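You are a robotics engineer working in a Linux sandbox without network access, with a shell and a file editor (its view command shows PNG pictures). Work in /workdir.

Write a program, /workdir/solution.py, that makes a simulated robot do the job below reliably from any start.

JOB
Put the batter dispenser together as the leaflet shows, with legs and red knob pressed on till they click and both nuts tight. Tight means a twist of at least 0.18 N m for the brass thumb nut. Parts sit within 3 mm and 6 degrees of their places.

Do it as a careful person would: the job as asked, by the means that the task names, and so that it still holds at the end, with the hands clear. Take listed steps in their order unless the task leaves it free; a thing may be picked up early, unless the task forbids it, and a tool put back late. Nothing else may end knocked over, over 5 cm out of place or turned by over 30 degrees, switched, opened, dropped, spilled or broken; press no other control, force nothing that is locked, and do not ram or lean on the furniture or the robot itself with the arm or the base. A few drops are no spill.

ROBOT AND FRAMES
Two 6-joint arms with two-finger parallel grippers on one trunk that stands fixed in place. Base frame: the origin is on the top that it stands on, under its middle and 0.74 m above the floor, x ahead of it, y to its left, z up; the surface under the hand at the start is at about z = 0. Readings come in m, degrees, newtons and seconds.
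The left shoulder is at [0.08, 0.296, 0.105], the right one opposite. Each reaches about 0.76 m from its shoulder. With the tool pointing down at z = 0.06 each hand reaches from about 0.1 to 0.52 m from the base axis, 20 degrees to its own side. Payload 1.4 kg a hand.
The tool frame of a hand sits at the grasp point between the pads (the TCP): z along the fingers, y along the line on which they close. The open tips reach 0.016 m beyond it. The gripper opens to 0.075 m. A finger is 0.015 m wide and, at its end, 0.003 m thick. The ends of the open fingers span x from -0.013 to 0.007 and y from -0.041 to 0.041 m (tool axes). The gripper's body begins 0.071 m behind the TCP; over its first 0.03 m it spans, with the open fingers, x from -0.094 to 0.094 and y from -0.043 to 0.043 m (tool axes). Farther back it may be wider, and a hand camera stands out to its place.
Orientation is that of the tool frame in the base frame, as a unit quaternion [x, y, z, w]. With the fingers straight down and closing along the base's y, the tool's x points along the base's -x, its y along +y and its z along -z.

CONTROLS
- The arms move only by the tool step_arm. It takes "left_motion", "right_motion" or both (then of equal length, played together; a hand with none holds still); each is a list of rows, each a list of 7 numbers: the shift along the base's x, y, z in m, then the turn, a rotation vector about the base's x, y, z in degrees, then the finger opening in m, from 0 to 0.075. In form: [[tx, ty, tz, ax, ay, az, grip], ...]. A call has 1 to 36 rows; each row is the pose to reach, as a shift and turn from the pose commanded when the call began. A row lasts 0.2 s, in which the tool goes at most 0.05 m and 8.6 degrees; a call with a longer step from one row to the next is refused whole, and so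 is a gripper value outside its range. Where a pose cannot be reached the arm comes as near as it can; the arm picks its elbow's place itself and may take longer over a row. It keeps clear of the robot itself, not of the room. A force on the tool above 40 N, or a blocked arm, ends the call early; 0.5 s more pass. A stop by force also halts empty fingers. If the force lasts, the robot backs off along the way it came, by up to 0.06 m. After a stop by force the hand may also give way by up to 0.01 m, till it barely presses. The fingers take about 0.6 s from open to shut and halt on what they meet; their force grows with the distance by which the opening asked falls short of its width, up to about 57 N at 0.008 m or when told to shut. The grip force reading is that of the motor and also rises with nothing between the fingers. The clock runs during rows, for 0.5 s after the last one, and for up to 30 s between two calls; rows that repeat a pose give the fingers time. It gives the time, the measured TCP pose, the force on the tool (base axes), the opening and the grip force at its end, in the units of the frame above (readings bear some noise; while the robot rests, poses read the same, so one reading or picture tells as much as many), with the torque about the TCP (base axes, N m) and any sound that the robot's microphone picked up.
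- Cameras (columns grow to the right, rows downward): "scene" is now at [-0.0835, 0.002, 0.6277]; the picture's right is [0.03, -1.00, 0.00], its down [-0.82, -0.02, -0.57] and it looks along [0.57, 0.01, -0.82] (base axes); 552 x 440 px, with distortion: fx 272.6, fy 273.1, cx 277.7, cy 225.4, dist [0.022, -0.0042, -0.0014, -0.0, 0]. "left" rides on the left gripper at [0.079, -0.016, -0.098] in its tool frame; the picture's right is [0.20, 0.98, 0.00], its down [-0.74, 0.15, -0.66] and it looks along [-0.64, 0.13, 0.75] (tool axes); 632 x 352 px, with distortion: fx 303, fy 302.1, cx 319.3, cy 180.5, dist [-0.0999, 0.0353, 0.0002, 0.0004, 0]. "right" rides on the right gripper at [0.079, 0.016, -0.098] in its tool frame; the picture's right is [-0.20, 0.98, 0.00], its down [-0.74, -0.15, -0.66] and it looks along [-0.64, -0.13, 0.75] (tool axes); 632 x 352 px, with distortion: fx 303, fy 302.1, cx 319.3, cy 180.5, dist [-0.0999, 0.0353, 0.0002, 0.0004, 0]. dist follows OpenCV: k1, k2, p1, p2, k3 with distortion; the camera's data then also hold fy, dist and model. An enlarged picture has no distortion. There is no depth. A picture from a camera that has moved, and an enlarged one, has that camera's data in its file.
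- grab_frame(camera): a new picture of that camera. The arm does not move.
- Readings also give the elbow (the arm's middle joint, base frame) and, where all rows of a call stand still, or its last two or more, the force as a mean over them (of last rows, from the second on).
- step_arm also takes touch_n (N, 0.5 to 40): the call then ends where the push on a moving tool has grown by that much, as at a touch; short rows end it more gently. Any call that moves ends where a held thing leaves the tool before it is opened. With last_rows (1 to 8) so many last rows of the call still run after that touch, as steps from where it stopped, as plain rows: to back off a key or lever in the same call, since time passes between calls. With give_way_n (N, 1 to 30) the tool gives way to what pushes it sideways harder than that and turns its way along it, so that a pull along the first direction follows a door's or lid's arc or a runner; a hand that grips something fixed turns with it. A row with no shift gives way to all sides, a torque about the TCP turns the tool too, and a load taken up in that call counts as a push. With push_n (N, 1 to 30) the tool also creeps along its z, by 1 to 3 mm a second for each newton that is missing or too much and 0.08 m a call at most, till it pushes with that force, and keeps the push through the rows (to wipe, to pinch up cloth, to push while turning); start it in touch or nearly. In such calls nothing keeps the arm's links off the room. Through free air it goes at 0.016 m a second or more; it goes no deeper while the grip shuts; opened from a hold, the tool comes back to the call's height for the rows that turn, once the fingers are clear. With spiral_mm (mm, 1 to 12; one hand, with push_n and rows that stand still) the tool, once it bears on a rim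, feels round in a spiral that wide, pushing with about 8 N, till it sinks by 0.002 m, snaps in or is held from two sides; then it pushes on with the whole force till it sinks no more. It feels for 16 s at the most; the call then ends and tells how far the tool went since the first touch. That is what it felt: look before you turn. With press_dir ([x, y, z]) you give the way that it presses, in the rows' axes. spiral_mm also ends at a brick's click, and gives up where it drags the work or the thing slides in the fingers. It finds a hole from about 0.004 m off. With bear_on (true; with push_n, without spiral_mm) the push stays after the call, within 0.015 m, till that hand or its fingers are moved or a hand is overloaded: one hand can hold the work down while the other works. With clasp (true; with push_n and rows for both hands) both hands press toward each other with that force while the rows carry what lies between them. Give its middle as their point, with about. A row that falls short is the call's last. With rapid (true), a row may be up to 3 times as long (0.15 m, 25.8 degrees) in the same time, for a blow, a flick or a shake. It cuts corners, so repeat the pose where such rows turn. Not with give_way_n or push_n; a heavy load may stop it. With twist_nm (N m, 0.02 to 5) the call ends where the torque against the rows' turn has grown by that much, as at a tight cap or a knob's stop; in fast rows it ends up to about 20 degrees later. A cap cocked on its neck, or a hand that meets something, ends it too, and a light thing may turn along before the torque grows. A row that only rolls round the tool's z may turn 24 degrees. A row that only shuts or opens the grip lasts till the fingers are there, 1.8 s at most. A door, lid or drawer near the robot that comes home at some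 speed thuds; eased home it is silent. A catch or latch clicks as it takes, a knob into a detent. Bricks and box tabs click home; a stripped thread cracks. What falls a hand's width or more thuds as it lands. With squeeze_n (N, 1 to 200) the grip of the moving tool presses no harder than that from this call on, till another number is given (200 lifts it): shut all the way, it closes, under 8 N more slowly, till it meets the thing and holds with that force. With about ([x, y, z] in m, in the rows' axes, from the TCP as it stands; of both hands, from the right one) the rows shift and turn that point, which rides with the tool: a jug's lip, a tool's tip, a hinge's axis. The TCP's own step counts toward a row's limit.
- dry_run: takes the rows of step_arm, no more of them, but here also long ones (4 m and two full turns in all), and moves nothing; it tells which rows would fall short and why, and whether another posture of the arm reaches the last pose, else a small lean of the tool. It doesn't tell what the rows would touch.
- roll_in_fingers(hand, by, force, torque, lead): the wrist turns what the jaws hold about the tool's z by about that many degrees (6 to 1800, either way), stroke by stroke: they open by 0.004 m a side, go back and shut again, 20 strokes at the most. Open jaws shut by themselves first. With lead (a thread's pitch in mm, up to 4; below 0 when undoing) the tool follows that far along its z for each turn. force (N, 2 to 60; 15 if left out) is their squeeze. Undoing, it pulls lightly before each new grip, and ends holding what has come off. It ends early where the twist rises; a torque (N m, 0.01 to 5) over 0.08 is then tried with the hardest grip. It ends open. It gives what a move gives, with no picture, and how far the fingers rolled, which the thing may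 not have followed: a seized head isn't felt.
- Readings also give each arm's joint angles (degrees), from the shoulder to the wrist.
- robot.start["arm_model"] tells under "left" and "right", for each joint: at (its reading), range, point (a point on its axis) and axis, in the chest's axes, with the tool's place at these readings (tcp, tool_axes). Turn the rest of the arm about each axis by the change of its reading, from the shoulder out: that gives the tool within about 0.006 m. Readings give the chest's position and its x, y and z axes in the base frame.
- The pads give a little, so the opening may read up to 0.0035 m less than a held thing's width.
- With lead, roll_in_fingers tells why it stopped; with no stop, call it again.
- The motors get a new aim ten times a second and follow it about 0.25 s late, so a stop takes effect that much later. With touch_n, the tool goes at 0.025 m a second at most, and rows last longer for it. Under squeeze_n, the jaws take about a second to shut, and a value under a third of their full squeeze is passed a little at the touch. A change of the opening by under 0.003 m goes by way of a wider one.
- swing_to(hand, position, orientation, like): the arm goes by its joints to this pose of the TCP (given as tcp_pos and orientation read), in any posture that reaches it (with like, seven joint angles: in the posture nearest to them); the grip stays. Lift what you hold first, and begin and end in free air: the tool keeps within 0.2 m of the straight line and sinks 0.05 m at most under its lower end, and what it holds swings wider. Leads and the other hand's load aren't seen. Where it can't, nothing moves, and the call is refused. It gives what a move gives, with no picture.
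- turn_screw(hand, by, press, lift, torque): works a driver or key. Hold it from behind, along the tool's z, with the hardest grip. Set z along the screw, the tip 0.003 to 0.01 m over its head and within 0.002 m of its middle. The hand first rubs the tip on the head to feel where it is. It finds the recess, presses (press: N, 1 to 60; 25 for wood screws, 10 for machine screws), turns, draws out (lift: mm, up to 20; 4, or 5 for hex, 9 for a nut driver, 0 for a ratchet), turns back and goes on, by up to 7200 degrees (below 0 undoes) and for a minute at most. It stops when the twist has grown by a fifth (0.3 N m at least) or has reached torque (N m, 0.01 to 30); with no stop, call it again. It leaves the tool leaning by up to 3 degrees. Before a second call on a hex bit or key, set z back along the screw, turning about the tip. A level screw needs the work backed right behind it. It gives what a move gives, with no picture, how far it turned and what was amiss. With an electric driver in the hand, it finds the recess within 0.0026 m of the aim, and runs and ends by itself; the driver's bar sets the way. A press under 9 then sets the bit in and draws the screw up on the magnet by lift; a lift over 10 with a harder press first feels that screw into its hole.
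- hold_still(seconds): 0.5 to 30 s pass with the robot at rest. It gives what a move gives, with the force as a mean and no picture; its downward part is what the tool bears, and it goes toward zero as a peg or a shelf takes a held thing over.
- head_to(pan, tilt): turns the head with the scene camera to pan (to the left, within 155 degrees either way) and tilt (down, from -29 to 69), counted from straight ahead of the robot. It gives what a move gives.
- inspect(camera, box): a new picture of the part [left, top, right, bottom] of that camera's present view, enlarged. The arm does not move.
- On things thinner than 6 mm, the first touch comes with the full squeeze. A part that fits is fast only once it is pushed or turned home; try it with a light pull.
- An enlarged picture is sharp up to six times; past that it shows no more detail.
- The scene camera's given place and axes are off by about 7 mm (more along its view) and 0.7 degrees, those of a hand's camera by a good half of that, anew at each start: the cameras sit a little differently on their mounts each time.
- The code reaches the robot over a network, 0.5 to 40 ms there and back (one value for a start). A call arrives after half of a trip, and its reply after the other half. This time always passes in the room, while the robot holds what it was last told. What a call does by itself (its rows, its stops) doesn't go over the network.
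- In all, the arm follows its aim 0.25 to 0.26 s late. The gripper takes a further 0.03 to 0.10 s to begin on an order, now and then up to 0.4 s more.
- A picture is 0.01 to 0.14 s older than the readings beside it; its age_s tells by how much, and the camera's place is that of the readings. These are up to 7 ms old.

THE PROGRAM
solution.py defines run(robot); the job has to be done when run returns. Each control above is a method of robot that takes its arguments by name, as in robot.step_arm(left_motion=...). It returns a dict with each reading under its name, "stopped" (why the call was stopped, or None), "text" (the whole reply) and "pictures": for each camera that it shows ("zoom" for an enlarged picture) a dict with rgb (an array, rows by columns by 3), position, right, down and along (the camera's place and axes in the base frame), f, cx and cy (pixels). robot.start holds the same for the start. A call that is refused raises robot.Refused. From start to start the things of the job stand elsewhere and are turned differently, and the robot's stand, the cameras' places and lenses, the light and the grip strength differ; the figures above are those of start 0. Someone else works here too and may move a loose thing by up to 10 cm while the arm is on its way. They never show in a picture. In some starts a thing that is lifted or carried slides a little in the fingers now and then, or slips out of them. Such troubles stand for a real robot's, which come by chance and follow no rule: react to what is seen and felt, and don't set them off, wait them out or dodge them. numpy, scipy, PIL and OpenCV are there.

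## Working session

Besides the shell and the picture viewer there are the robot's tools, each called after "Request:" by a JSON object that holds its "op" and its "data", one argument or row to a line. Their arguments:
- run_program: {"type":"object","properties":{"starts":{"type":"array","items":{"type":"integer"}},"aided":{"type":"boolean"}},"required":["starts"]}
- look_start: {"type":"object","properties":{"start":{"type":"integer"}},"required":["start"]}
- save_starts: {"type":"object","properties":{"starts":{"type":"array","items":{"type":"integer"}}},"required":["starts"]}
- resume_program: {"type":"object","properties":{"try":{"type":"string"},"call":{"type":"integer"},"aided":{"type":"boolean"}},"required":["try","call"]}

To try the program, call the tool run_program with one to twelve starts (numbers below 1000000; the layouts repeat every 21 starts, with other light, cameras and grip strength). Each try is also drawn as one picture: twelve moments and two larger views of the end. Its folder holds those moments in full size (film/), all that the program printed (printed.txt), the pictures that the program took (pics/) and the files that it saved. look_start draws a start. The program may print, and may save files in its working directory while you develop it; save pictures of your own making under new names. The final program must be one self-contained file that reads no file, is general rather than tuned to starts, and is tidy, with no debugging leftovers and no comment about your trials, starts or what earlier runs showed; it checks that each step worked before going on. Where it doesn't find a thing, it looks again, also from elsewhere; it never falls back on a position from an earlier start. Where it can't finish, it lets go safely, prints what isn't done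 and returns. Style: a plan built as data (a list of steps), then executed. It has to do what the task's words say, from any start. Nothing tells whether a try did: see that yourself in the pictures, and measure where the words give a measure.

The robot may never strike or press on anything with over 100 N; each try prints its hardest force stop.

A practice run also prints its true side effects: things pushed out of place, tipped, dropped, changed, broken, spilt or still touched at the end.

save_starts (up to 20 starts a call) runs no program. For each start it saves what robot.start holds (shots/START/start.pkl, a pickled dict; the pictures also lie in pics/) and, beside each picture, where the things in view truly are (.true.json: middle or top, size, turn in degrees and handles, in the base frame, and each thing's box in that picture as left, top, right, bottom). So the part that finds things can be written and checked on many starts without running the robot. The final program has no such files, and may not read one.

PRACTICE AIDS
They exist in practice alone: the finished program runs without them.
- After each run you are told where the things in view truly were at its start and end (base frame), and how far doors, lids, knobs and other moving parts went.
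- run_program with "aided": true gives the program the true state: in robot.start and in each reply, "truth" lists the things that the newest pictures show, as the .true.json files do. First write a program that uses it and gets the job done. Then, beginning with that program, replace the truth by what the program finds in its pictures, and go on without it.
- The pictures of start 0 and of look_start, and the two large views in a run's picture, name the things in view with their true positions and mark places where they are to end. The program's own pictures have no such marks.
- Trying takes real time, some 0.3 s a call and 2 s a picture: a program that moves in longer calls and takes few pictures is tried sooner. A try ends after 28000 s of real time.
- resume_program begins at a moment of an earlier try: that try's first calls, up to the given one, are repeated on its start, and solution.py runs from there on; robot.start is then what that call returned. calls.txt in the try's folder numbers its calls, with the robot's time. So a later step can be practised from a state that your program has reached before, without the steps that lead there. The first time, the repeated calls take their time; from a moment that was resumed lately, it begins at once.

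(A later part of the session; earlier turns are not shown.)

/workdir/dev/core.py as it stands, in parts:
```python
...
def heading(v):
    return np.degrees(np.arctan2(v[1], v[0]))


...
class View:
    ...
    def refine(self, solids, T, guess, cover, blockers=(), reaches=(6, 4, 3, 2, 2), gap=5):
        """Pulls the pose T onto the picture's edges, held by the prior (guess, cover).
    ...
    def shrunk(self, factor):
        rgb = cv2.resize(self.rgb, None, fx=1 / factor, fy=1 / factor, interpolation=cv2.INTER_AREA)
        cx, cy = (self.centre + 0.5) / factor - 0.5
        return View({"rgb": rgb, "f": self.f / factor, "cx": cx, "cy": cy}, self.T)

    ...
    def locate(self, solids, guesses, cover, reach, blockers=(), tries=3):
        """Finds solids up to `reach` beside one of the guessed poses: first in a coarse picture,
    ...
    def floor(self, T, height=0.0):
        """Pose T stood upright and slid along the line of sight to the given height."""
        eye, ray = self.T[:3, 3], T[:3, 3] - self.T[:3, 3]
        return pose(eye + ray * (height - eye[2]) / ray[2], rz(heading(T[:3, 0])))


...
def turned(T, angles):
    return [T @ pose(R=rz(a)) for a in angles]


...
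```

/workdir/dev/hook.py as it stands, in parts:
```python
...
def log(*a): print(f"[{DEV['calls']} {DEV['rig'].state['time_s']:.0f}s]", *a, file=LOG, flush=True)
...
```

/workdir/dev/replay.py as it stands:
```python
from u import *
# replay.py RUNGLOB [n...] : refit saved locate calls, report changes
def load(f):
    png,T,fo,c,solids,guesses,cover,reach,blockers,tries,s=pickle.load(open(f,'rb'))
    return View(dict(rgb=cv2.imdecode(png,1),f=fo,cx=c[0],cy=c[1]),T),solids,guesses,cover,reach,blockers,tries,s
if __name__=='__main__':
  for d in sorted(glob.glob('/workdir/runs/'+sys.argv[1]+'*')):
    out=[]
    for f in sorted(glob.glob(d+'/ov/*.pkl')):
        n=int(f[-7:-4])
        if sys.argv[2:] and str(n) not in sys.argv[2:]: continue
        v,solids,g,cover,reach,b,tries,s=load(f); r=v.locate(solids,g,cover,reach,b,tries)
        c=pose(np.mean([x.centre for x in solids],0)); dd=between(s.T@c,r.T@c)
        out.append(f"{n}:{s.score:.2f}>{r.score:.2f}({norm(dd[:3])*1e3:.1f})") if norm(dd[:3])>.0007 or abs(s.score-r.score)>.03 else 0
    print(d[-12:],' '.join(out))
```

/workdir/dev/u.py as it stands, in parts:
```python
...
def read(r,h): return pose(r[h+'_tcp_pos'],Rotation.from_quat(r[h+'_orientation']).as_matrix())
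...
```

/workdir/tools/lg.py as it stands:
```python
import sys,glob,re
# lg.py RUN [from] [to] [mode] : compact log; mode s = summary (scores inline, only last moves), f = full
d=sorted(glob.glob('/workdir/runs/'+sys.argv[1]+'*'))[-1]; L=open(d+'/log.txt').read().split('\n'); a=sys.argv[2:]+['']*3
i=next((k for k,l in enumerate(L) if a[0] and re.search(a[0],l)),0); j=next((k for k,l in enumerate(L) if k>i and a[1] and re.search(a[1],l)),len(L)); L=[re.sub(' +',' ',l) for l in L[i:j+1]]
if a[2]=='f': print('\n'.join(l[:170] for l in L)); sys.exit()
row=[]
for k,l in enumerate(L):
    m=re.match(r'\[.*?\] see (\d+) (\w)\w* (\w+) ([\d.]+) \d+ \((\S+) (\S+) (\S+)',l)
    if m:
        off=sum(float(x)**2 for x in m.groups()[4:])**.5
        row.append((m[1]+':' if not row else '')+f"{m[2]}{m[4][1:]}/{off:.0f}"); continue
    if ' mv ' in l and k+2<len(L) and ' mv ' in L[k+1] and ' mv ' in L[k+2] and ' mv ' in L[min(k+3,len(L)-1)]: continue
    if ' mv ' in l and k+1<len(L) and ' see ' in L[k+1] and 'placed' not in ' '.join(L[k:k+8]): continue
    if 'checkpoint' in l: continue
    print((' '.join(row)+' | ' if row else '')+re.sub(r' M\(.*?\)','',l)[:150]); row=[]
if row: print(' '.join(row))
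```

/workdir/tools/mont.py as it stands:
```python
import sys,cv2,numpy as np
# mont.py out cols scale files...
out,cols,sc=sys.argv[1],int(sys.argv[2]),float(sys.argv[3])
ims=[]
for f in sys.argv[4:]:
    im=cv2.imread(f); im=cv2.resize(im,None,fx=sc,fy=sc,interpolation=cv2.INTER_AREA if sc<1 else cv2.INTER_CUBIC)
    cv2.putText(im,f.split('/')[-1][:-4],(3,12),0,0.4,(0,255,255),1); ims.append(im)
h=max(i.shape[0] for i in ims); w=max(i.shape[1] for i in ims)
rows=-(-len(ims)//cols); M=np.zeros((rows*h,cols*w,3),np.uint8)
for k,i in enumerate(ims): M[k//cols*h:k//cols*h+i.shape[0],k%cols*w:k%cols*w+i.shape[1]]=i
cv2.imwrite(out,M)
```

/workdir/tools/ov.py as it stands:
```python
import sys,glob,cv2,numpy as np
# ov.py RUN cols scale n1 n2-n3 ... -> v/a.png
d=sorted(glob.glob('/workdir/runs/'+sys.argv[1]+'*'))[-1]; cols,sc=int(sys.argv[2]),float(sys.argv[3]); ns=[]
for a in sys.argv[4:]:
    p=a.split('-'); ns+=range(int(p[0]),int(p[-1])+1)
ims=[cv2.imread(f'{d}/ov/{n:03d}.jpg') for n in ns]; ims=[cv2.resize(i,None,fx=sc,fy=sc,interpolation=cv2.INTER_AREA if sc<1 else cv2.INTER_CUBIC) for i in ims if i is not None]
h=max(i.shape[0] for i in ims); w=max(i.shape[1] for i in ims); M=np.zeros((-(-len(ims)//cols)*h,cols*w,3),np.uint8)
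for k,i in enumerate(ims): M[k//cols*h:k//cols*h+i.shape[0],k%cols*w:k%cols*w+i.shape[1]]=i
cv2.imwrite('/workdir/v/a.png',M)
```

```bash
cd /workdir; python3 tools/lg.py 029_start7 "STEP 1 " "STEP 2" | cut -c1-220; python3 tools/lg.py 029_start1 "STEP 7 " "STEP 8" | cut -c1-220;  python3 tools/lg.py 029_start9 "STEP 7 " "SETB" | cut -c1-220 | head -14; python3 tools/lg.py 029_start7 "STEP 10 " "STEP 11" | grep -v " mv " | cut -c1-220 | head -16
```

```text
[111 140s] STEP 1 set the cup into its seat
[112 140s] HOLD cup 1.19 left 20 [20, 60] (285 522 0)
058:l.85/6 l.86/2 l.85/0 l.81/1 | [125 160s] picked F(-0.8 -0.1 -0.6) a-r(2.8 -1.7 4.8) w52.9 off (-0.7 0.0 -1.0 0.0 -0.2 -0.0)
062:r.58/3 l.76/1 s.67/0 r.60/15 l.70/1 s.71/1 | [130 172s] measured True (-1.7 1.6 8.5 -0.0 -0.1 0.2) slid (4.6 -0.0 14.2 -0.2 -0.8 0.1) local (0.4 -0.2 -1.1 0.1 0.1 0.2)
068:r.58/0 l.79/0 s.67/0 r.62/1 l.74/0 s.70/0 | [134 176s] measured True (0.8 0.7 11.5 -0.0 -0.4 0.1) slid (-0.2 0.2 0.6 -0.1 -0.0 0.0) local (0.4 -0.0 -1.1 0.1 0.1 0.1)
[136 182s] mv 3 (-1.1 0.7 6.8 0.2 0.2 -0.1) F(0.5 -0.1 0.2) a-r(0.9 -0.9 1.0) w51.7
[137 183s] mv 3 (-0.0 0.2 4.1 0.2 0.2 -0.1) F(-0.8 -0.2 -0.2) a-r(0.8 -1.0 3.6) w51.7
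[138 184s] mv 4 (0.2 -0.3 0.7 0.1 0.2 -0.1) F(0.8 -0.8 1.1) a-r(0.6 -0.6 1.9) w51.7
[138 184s] entered True -4.3
074:r.58/0 l.71/1 s.64/1 r.51/0 l.66/0 s.65/1 | [142 185s] measured True (0.8 0.8 0.6 0.0 0.0 0.1) slid (0.0 -0.0 0.0 0.0 0.1 -0.0) local (0.6 0.7 -1.0 0.0 0.0 0.2)
080:r.60/0 l.72/1 s.67/0 r.70/1 l.81/0 s.79/0 | [147 191s] placed (0.6 0.6 0.4 0.0 -0.3 -0.0)
[147 191s] STEP 2 clear the room round the base
[262 397s] STEP 7 hang the funnel in the ring
[263 397s] HOLD funnel 1.07 right 49 [0, 0] (518 -198 0)
155:r.65/4 r.60/3 r.67/1 r.62/0 | [279 430s] picked F(-0.1 0.4 -4.0) a-r(8.3 4.4 18.7) w4.1 off (-0.1 0.0 -0.7 0.0 -0.1 -0.0)
159:l.52/3 r.41/3 s.51/1 l.57/3 r.62/1 s.44/1 | [284 440s] measured True (-7.2 -9.4 61.9 -0.5 -0.6 2.4) slid (-3.5 -1.0 7.9 -0.7 -4.0 -0.9) local (-0.6 1.0 -1.7 0.5 0.0 1.0)
[285 448s] mv 5 (2.1 -0.4 34.3 -0.1 -0.3 -0.2) F(0.4 -0.4 -2.9) a-r(-0.6 -0.3 1.2) w3.8
[286 449s] mv 3 (0.2 -0.8 22.0 -0.5 0.5 -0.1) F(1.8 1.3 -1.6) a-r(-1.7 -0.5 6.0) w3.8
165:l.52/0 r.50/2 s.47/1 l.69/2 r.58/1 s.59/0 | [290 450s] measured True (0.2 -1.1 21.1 -0.4 -0.0 -0.4) slid (0.2 -0.6 -0.4 -0.2 0.1 -0.1) local (-0.6 1.0 -2.5 0.4 -0.0 0.5)
[291 458s] mv 3 (0.1 0.4 19.7 0.1 -0.0 -0.1) F(0.7 1.1 -1.9) a-r(-1.0 -1.2 6.4) w3.8
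[292 459s] mv 3 (0.4 -0.1 16.9 0.1 -0.0 -0.1) F(2.2 2.4 -2.5) a-r(-1.4 -0.7 6.6) w3.8
[293 460s] mv 4 (0.7 0.0 8.4 0.2 0.0 -0.2) F(3.1 2.0 -1.3) a-r(-1.6 -0.8 7.2) w3.8
[293 460s] entered True -6.6
[294 462s] mv 5 (0.9 0.7 1.5 0.4 -0.4 -0.2) F(1.4 2.5 -1.6) a-r(-1.1 -1.1 3.8) w3.8
[295 463s] mv 4 (2.5 2.1 1.9 1.0 -1.0 -0.2) F(1.5 0.4 -0.1) a-r(-1.3 -1.3 -2.6) w3.8
171:l.56/0 r.42/1 s.50/2 l.63/1 r.60/1 s.56/0 | [299 464s] measured True (1.5 2.1 2.0 0.8 -1.1 -0.2) slid (0.2 -0.0 -0.4 -0.2 -0.0 0.1) local (-0.5 0.7 -2.5 0.2 -0.1 0.3)
177:l.58/0 r.72/1 s.48/2 l.65/1 r.71/2 s.57/1 | [304 474s] placed (-0.2 1.0 0.5 -0.2 -0.0 -0.1)
[304 474s] STEP 8 stand the plunger in the funnel
[293 455s] STEP 7 hang the funnel in the ring
[294 455s] PUTBY funnel
[294 455s] HOLD funnel 0.91 right 60 [0, 0] (567 -258 0)
157:r.65/13 r.62/2 r.53/1 r.52/1 | [313 500s] picked F(-1.8 -1.9 -4.7) a-r(0.4 -4.5 16.6) w4.8 off (0.3 0.0 -0.6 0.0 0.2 0.0)
161:l.41/24 r.24/3 s.73/14 l.56/15 s.14/2 | [318 511s] measured True (-26.4 0.5 77.4 0.8 5.7 -5.2) slid (-4.5 0.8 -2.8 2.6 -0.8 1.8) local (-4.3 1.2 8.4 0.1 -0.0 -0.6)
[319 516s] mv 7 (-0.2 0.5 35.5 0.3 -0.2 -0.2) F(8.1 -2.0 -0.6) a-r(-0.1 0.4 -0.5) w4.8
[320 518s] mv 3 (-1.5 1.9 28.6 -0.0 -0.0 0.2) F(-8.8 2.8 -5.9) a-r(1.6 -1.4 -2.0) w4.8
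166:l.57/7 r.47/6 s.73/15 l.60/4 r.46/3 s.42/3 | [324 519s] measured True (1.7 -7.2 21.6 0.8 -0.1 -4.6) slid (4.8 1.7 -0.8 3.6 -1.0 2.5) local (0.3 -2.1 7.1 -0.3 0.4 -1.0)
[331 534s] mv 16 (0.2 0.8 14.1 -0.1 -0.3 -0.2) F(0.3 -0.6 -0.6) a-r(-2.9 2.1 -7.2) w4.8
[332 538s] mv 16 (-6.6 1.5 4.2 -0.2 1.4 -0.2) F(1.1 -0.9 -3.7) a-r(0.4 1.2 1.6) w4.8
[333 539s] mv 3 (-9.1 1.6 5.4 -0.3 1.2 -0.1) F(2.0 -0.5 -3.3) a-r(-1.2 1.9 0.5) w4.8
[333 539s] entered True -9.6
[334 540s] mv 4 (-7.3 1.8 1.4 -0.3 0.5 -0.2) F(2.5 -0.6 -1.5) a-r(-1.8 1.7 -2.4) w4.8
[335 541s] mv 4 (-5.6 1.2 1.3 -0.3 -0.0 -0.2) F(2.5 -0.7 0.0) a-r(-2.3 2.3 -8.0) w4.8
[465 750s] STEP 10 set nut 1 on its stud
[466 750s] HOLD nut 1.09 left 34 [280, 60] (300 -52 0)
279:l.58/6 l.56/2 l.55/1 l.53/0 | [480 783s] picked F(0.3 -0.2 -1.8) a-r(2.0 -2.1 7.5) w24.6 off (0.6 0.0 -0.2 0.0 -0.1 -0.0)
283:r.48/4 l.57/2 s.55/1 r.57/6 l.51/2 s.44/1 | [485 794s] measured True (-5.3 0.6 27.9 0.1 1.6 0.4) slid (2.0 0.3 -4.1 0.1 0.8 -0.1) local (0.6 -1.6 -0.2 0.1 0.3 0.1)
289:r.48/2 l.60/1 s.60/1 r.48/1 l.31/1 s.44/0 | [491 802s] measured True (0.1 0.3 14.0 0.5 0.5 -0.1) slid (-0.8 -0.0 -1.3 0.0 0.9 -0.0) local (0.4 -1.6 -1.1 0.2 0.2 0.1)
[494 812s] entered True -4.1
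295:r.50/0 l.64/1 s.62/1 r.38/1 l.34/2 s.45/0 | [500 816s] measured True (-0.6 0.7 2.7 -1.0 -1.7 0.4) slid (-0.5 -0.0 -0.6 0.0 -0.7 -0.0) local (0.5 -2.1 -0.8 0.1 0.4 0.3)
301:r.49/2 l.62/2 s.60/2 r.51/0 l.25/1 s.45/0 | [505 825s] measured True (0.1 -0.2 6.8 -0.7 -1.6 0.7) slid (-0.1 0.0 0.5 -0.0 -1.7 0.0) local (1.1 -3.9 -1.2 0.3 0.2 0.7)
[511 844s] entered True -3.6
307:r.52/2 l.64/1 s.61/2 r.40/1 l.26/0 s.43/1 | [517 848s] measured True (-0.2 0.3 2.7 -1.1 -1.6 -0.1) slid (-0.4 0.1 0.1 -0.0 -0.2 0.0) local (0.3 -3.1 -0.8 0.2 0.2 1.0)
313:r.51/1 l.62/2 s.59/2 r.42/0 l.23/0 s.43/0 | [522 857s] measured True (0.3 -0.1 6.9 -0.2 0.0 -0.1) slid (0.3 0.1 0.3 -0.0 -0.3 0.0) local (0.7 -4.8 -1.3 0.3 0.3 1.0)
[526 869s] entered True -3.9
319:r.50/2 l.61/1 s.56/1 r.38/1 l.23/0 s.38/1 | [532 873s] measured True (0.3 -0.1 2.7 -1.0 -1.5 0.9) slid (-0.8 0.2 0.5 -0.0 -0.3 0.0) local (0.6 -4.4 -0.4 0.3 0.3 1.8)
325:r.50/1 l.60/2 s.52/1 r.47/1 l.21/0 s.44/1 | [537 882s] measured True (3.0 3.1 15.0 -0.6 -0.3 -1.1) slid (0.6 0.3 -0.2 -0.0 0.1 0.0) local (2.3 -1.8 -1.2 0.1 0.4 -0.3)
[541 893s] entered True -3.7
331:r.48/1 l.62/1 s.59/1 r.45/1 l.24/1 s.39/1 | [547 897s] measured True (0.7 1.2 2.5 -1.3 -1.6 0.2) slid (-0.3 -0.0 -0.4 0.0 -0.5 -0.0) local (2.7 -1.2 -0.7 0.1 0.9 -0.2)
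```

```bash
cd /workdir; for s in 2 5 6 7; do grep -h "stroke\|SWING" runs/029_start$s/log.txt | sed -E 's/.*SWING (.*)/\nSWING \1:/; s/.*stroke (None|stopped in row [0-9]+).*M\([^ ]+ [^ ]+ ([^)]+)\).*/\2\1/; s/None//; s/stopped in row /\*/' | tr '\n' ' ' | sed 's/SWING/\nSWING/g; s/0\././g'; done; echo; grep -h stroke runs/029_start7/log.txt | sed -n '2p;10p;30p;40p' | cut -c1-120; grep -h stroke runs/029_start5/log.txt | sed -n '2p;10p;30p;40p' | cut -c1-120; python3 tools/ov.py 029_start5 3 0.8 161 163 168 && cp v/a.png v/b.png && python3 tools/ov.py 029_start8 1 0.64 6 && python3 tools/mont.py v/c.png 2 1 v/b.png v/a.png >/dev/null; python3 - <<'E'
import cv2,numpy as np
a,b=cv2.imread('/workdir/v/a.png'),cv2.imread('/workdir/v/b.png'); h=min(a.shape[0],b.shape[0]); cv2.imwrite('/workdir/v/a.png',np.hstack([b[:h],a[:h]]))
E
```

```text
 
SWING left 102.0 40: .05 .06 .02 -.01 .09 .08 .14 .09 .06 .03 .07 .11 .03 .09 .05 .04 .07 .08 .12 .07 -.04 -.02*8 -.02*3  
SWING right 96.0 45: .10 .10 .05 .04 .08 .13 .06 .08 .06 .12 .11 .05 .07 .07 .12 .02 .05 .07 .11 .10 .01 .00 .15 .02*3 -.07*3  
SWING right 9.0 45: .07 .09 .09 .05 .10 .06 .13 .11 .11 .06 .10 .08 .14 .21 .12 .03 .10 .14 .08 .03 .12 .09 .10 .05 .04*9 -.04*3  
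SWING left 96.0 45: .06 .00 .08 .06 -.02 .05 .06 .14 .04 .06 .10 .12 .06 .03 .07 .05 .11 .01 .01 .05 .12 .07 -.10*15 -.11*3  
SWING left 96.0 45: .11 .09 .04 .07 .12 .06 .04 .05 .10 .08 .05 .01 -.05 .08 .11 .11 .05 .04 .12 .06 .15 .04 .07*11 -.07*7  
SWING left 3.000000000000004 49: .06 .12 .04 .11 .09 .03 .06 .08 .07 .06 .05 .14 .03 .10 .05 -.07 .11 .09 .13 .03 .00 .13 .01 .07 .07 .05 .04 .08 .05 .12 .03 .13 .08 .05 .09 .02 .10 .04 .04 .05 .09 .13 .04 .14 .06 .14 .01 .06 .07 .09 .04 .12 .11 .08 .13 .11 .12 .15 .08 .06 .11 .08 .10 .06 .05 .04 .05 .06 .05 .03 .05 .02 .13 .04 .06 -.05*5 .01*3 
[601 1012s] stroke None  F(-8.2 -0.8 0.5) M(0.27 0.09 0.09) a-r(0.9 1.9 1.5) w24.8
[645 1107s] stroke None  F(-2.6 0.2 0.2) M(0.00 0.07 0.08) a-r(0.2 0.7 -0.5) w24.8
[822 1427s] stroke None  F(-4.5 0.6 -0.2) M(-0.13 -0.07 0.03) a-r(-0.4 -0.5 -5.7) w24.4
[881 1511s] stroke None  F(-10.0 3.0 -0.5) M(-0.14 -0.09 -0.07) a-r(1.7 0.4 -6.1) w24.8
[442 727s] stroke None  F(-0.2 1.4 2.5) M(-0.21 -0.05 0.10) a-r(0.6 0.9 -3.4) w24.3
[486 820s] stroke None  F(0.4 -1.3 -0.3) M(-0.17 0.03 0.12) a-r(2.4 0.6 -3.1) w24.5
[650 1124s] stroke None  F(0.3 -4.6 -1.1) M(-0.26 -0.12 0.10) a-r(-2.7 1.6 -5.4) w24.5
[702 1229s] stroke None  F(0.4 6.6 6.1) M(-0.39 -0.17 0.12) a-r(-1.0 0.6 -7.5) w24.7
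```

View /workdir/v/a.png

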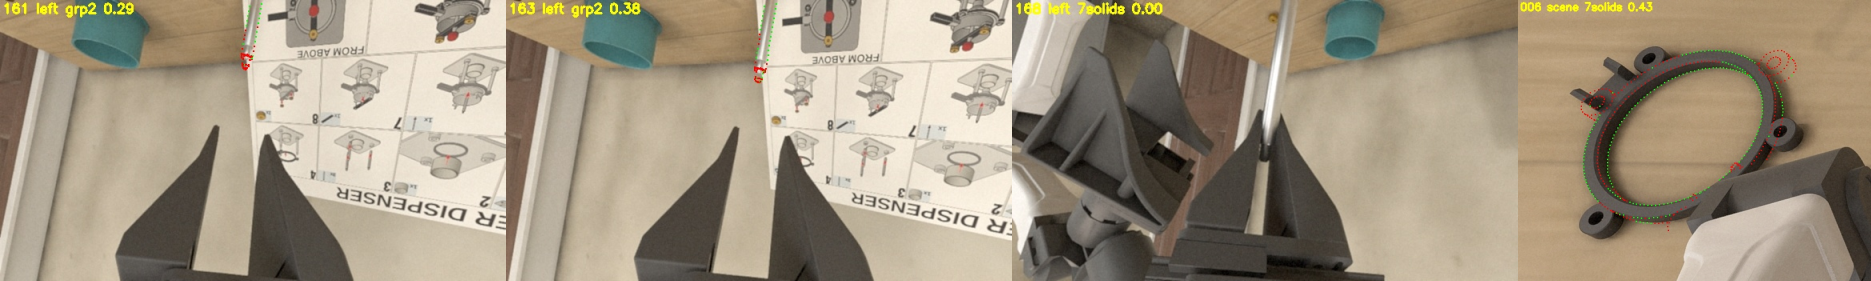

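```bash
cd /workdir/dev; cat > t5.py <<'E'
from replay import *
import time
for f in ['029_start8/ov/006','029_start8/ov/126','029_start8/ov/130','029_start0/ov/128']+[f'029_start{k}/ov/006' for k in (0,1,2,3,4,5,6,7,9)]:
    v,solids,g,cover,reach,b,tries,s=load('/workdir/runs/'+f+'.pkl'); t=time.time()
    out=[f'{f[4:]} {s.score:.2f} {heading(s.T[:3,0]):.0f}']
    T=v.floor(s.T) if len(g)>1 else s.T
    for n,rc in ((5,.004),(8,.008)):
        r=v.locate(solids,turned(T,ROUND),cover,rc,b,n); out.append(f'{r.score:.2f} {heading(r.T[:3,0]):.0f}')
    c=v.shrunk(2); fits=sorted((c.refine(solids,P,P,cover,b,(5,3,2),3) for P in turned(T,ROUND)),key=lambda x:-x.score)
    out.append(' '.join(f'{x.score:.2f}/{heading(x.T[:3,0]):.0f}' for x in fits[:4]))
    print(' | '.join(out),f'{time.time()-t:.1f}s')
E
python3 t5.py
```

```text
start8/ov/006 0.43 -132 | 0.56 64 | 0.56 64 | 0.51/-132 0.50/-124 0.49/-141 0.48/178 4.6s
start8/ov/126 0.43 -132 | 0.60 178 | 0.60 178 | 0.62/179 0.58/118 0.58/128 0.57/167 4.2s
start8/ov/130 0.58 12 | 0.58 12 | 0.58 12 | 0.64/12 0.56/-109 0.56/-98 0.55/-119 4.5s
start0/ov/128 0.54 -75 | 0.54 -75 | 0.54 -75 | 0.58/-75 0.51/165 0.51/175 0.51/157 5.7s
start0/ov/006 0.63 -72 | 0.63 -72 | 0.63 -72 | 0.66/-72 0.49/-65 0.48/58 0.48/-83 6.2s
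start1/ov/006 0.61 -78 | 0.61 -78 | 0.61 -78 | 0.60/-78 0.49/37 0.47/-57 0.46/-71 5.4s
start2/ov/006 0.56 59 | 0.56 59 | 0.56 59 | 0.63/59 0.46/-102 0.46/158 0.45/152 5.5s
start3/ov/006 0.59 -104 | 0.59 -104 | 0.59 -104 | 0.58/-104 0.43/-113 0.43/27 0.42/126 6.7s
start4/ov/006 0.60 125 | 0.60 125 | 0.60 125 | 0.65/125 0.50/-5 0.48/147 0.48/132 5.3s
start5/ov/006 0.62 -47 | 0.62 -47 | 0.62 -47 | 0.67/-47 0.52/83 0.52/-59 0.51/153 6.3s
start6/ov/006 0.61 -84 | 0.61 -84 | 0.61 -84 | 0.65/-84 0.52/156 0.52/166 0.52/178 6.0s
start7/ov/006 0.64 93 | 0.64 93 | 0.64 93 | 0.69/93 0.59/-169 0.58/-176 0.58/-152 5.4s
start9/ov/006 0.67 67 | 0.67 67 | 0.67 67 | 0.64/67 0.52/-177 0.48/-62 0.47/-52 6.5s
```

```bash
cd /workdir; cat > tools/pl.py <<'E'
import sys,glob,re,numpy as np,collections
P=collections.defaultdict(list); S=collections.defaultdict(list)
for d in [d for a in sys.argv[1:] for d in sorted(glob.glob('/workdir/runs/'+a+'*'))]:
    kind=None; L=open(d+'/log.txt').read().split('\n')
    for i,l in enumerate(L):
        m=re.search(r'HOLD (\w+)',l)
        if m: kind=m[1]
        m=re.search(r'placed \((.*?)\)',l)
        if m: P[kind].append(np.array(m[1].split(),float))
        if 'snap' in l:
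            m=re.search(r'mv \d+ \(\S+ \S+ (\S+).*a-r\(\S+ \S+ (\S+)\)',L[i+1]); S[kind].append((float(m[1]),float(m[2]))) if m else 0
np.set_printoptions(precision=1,suppress=True)
for k,v in P.items(): v=np.array(v); print(k,len(v),'mean',v.mean(0),'sd',v.std(0),'max',abs(v).max(0))
for k,v in S.items(): print(k,'snap h/aim',' '.join(f'{a:.0f}/{b:.0f}' for a,b in v))
E
python3 tools/pl.py 029
```

```text
cup 9 mean [-0.  -0.2  0.4 -0.1 -0.   0. ] sd [0.3 0.6 0.2 0.3 0.3 0. ] max [0.6 1.  0.7 0.5 0.5 0. ]
leg 27 mean [-0.2 -0.   0.1 -0.1  0.   0. ] sd [0.3 0.2 0.4 0.2 0.2 0. ] max [0.9 0.5 1.1 0.7 0.4 0. ]
ring 8 mean [ 0.2 -0.2 -0.1 -0.  -0.2  0.1] sd [0.2 0.4 0.1 0.1 0.1 0.2] max [0.6 0.8 0.3 0.2 0.3 0.3]
funnel 7 mean [ 0.2  0.1  0.3 -0.1  0.  -0.1] sd [0.3 0.6 0.4 0.2 0.3 0.2] max [0.7 1.  0.6 0.3 0.4 0.4]
plunger 6 mean [-0.  -0.5  0.9 -0.1  0.3  0. ] sd [0.3 0.1 0.2 0.2 0.2 0. ] max [0.6 0.7 1.2 0.5 0.6 0. ]
bar 5 mean [ 0.2  0.2 -0.1  0.6 -0.1 -0.1] sd [0.3 0.4 0.1 0.3 0.3 0.3] max [0.5 0.8 0.3 0.8 0.6 0.4]
nut 6 mean [ 0.   0.1  0.1 -0.4  0.2  0. ] sd [0.4 0.5 0.5 0.7 0.3 0. ] max [0.7 0.8 0.9 1.3 0.5 0. ]
knob 1 mean [ 1.  -0.7  0.4  0.1  0.3  0. ] sd [0. 0. 0. 0. 0. 0.] max [1.  0.7 0.4 0.1 0.3 0. ]
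leg snap h/aim -1/-7 -1/-8 -0/-3 -2/-5 -1/-5 -2/-6 -0/-11 -1/-7 -0/-2 -1/-12 -0/-6 -0/-4 -1/-4 -1/-9 -1/-6 -0/-13 -1/-5 -1/-8 -1/-3 -1/-4 -1/-6 -1/-8 -0/-4 -1/-9 -1/-8 -2/-11 -1/-6
knob snap h/aim 1/-7
```

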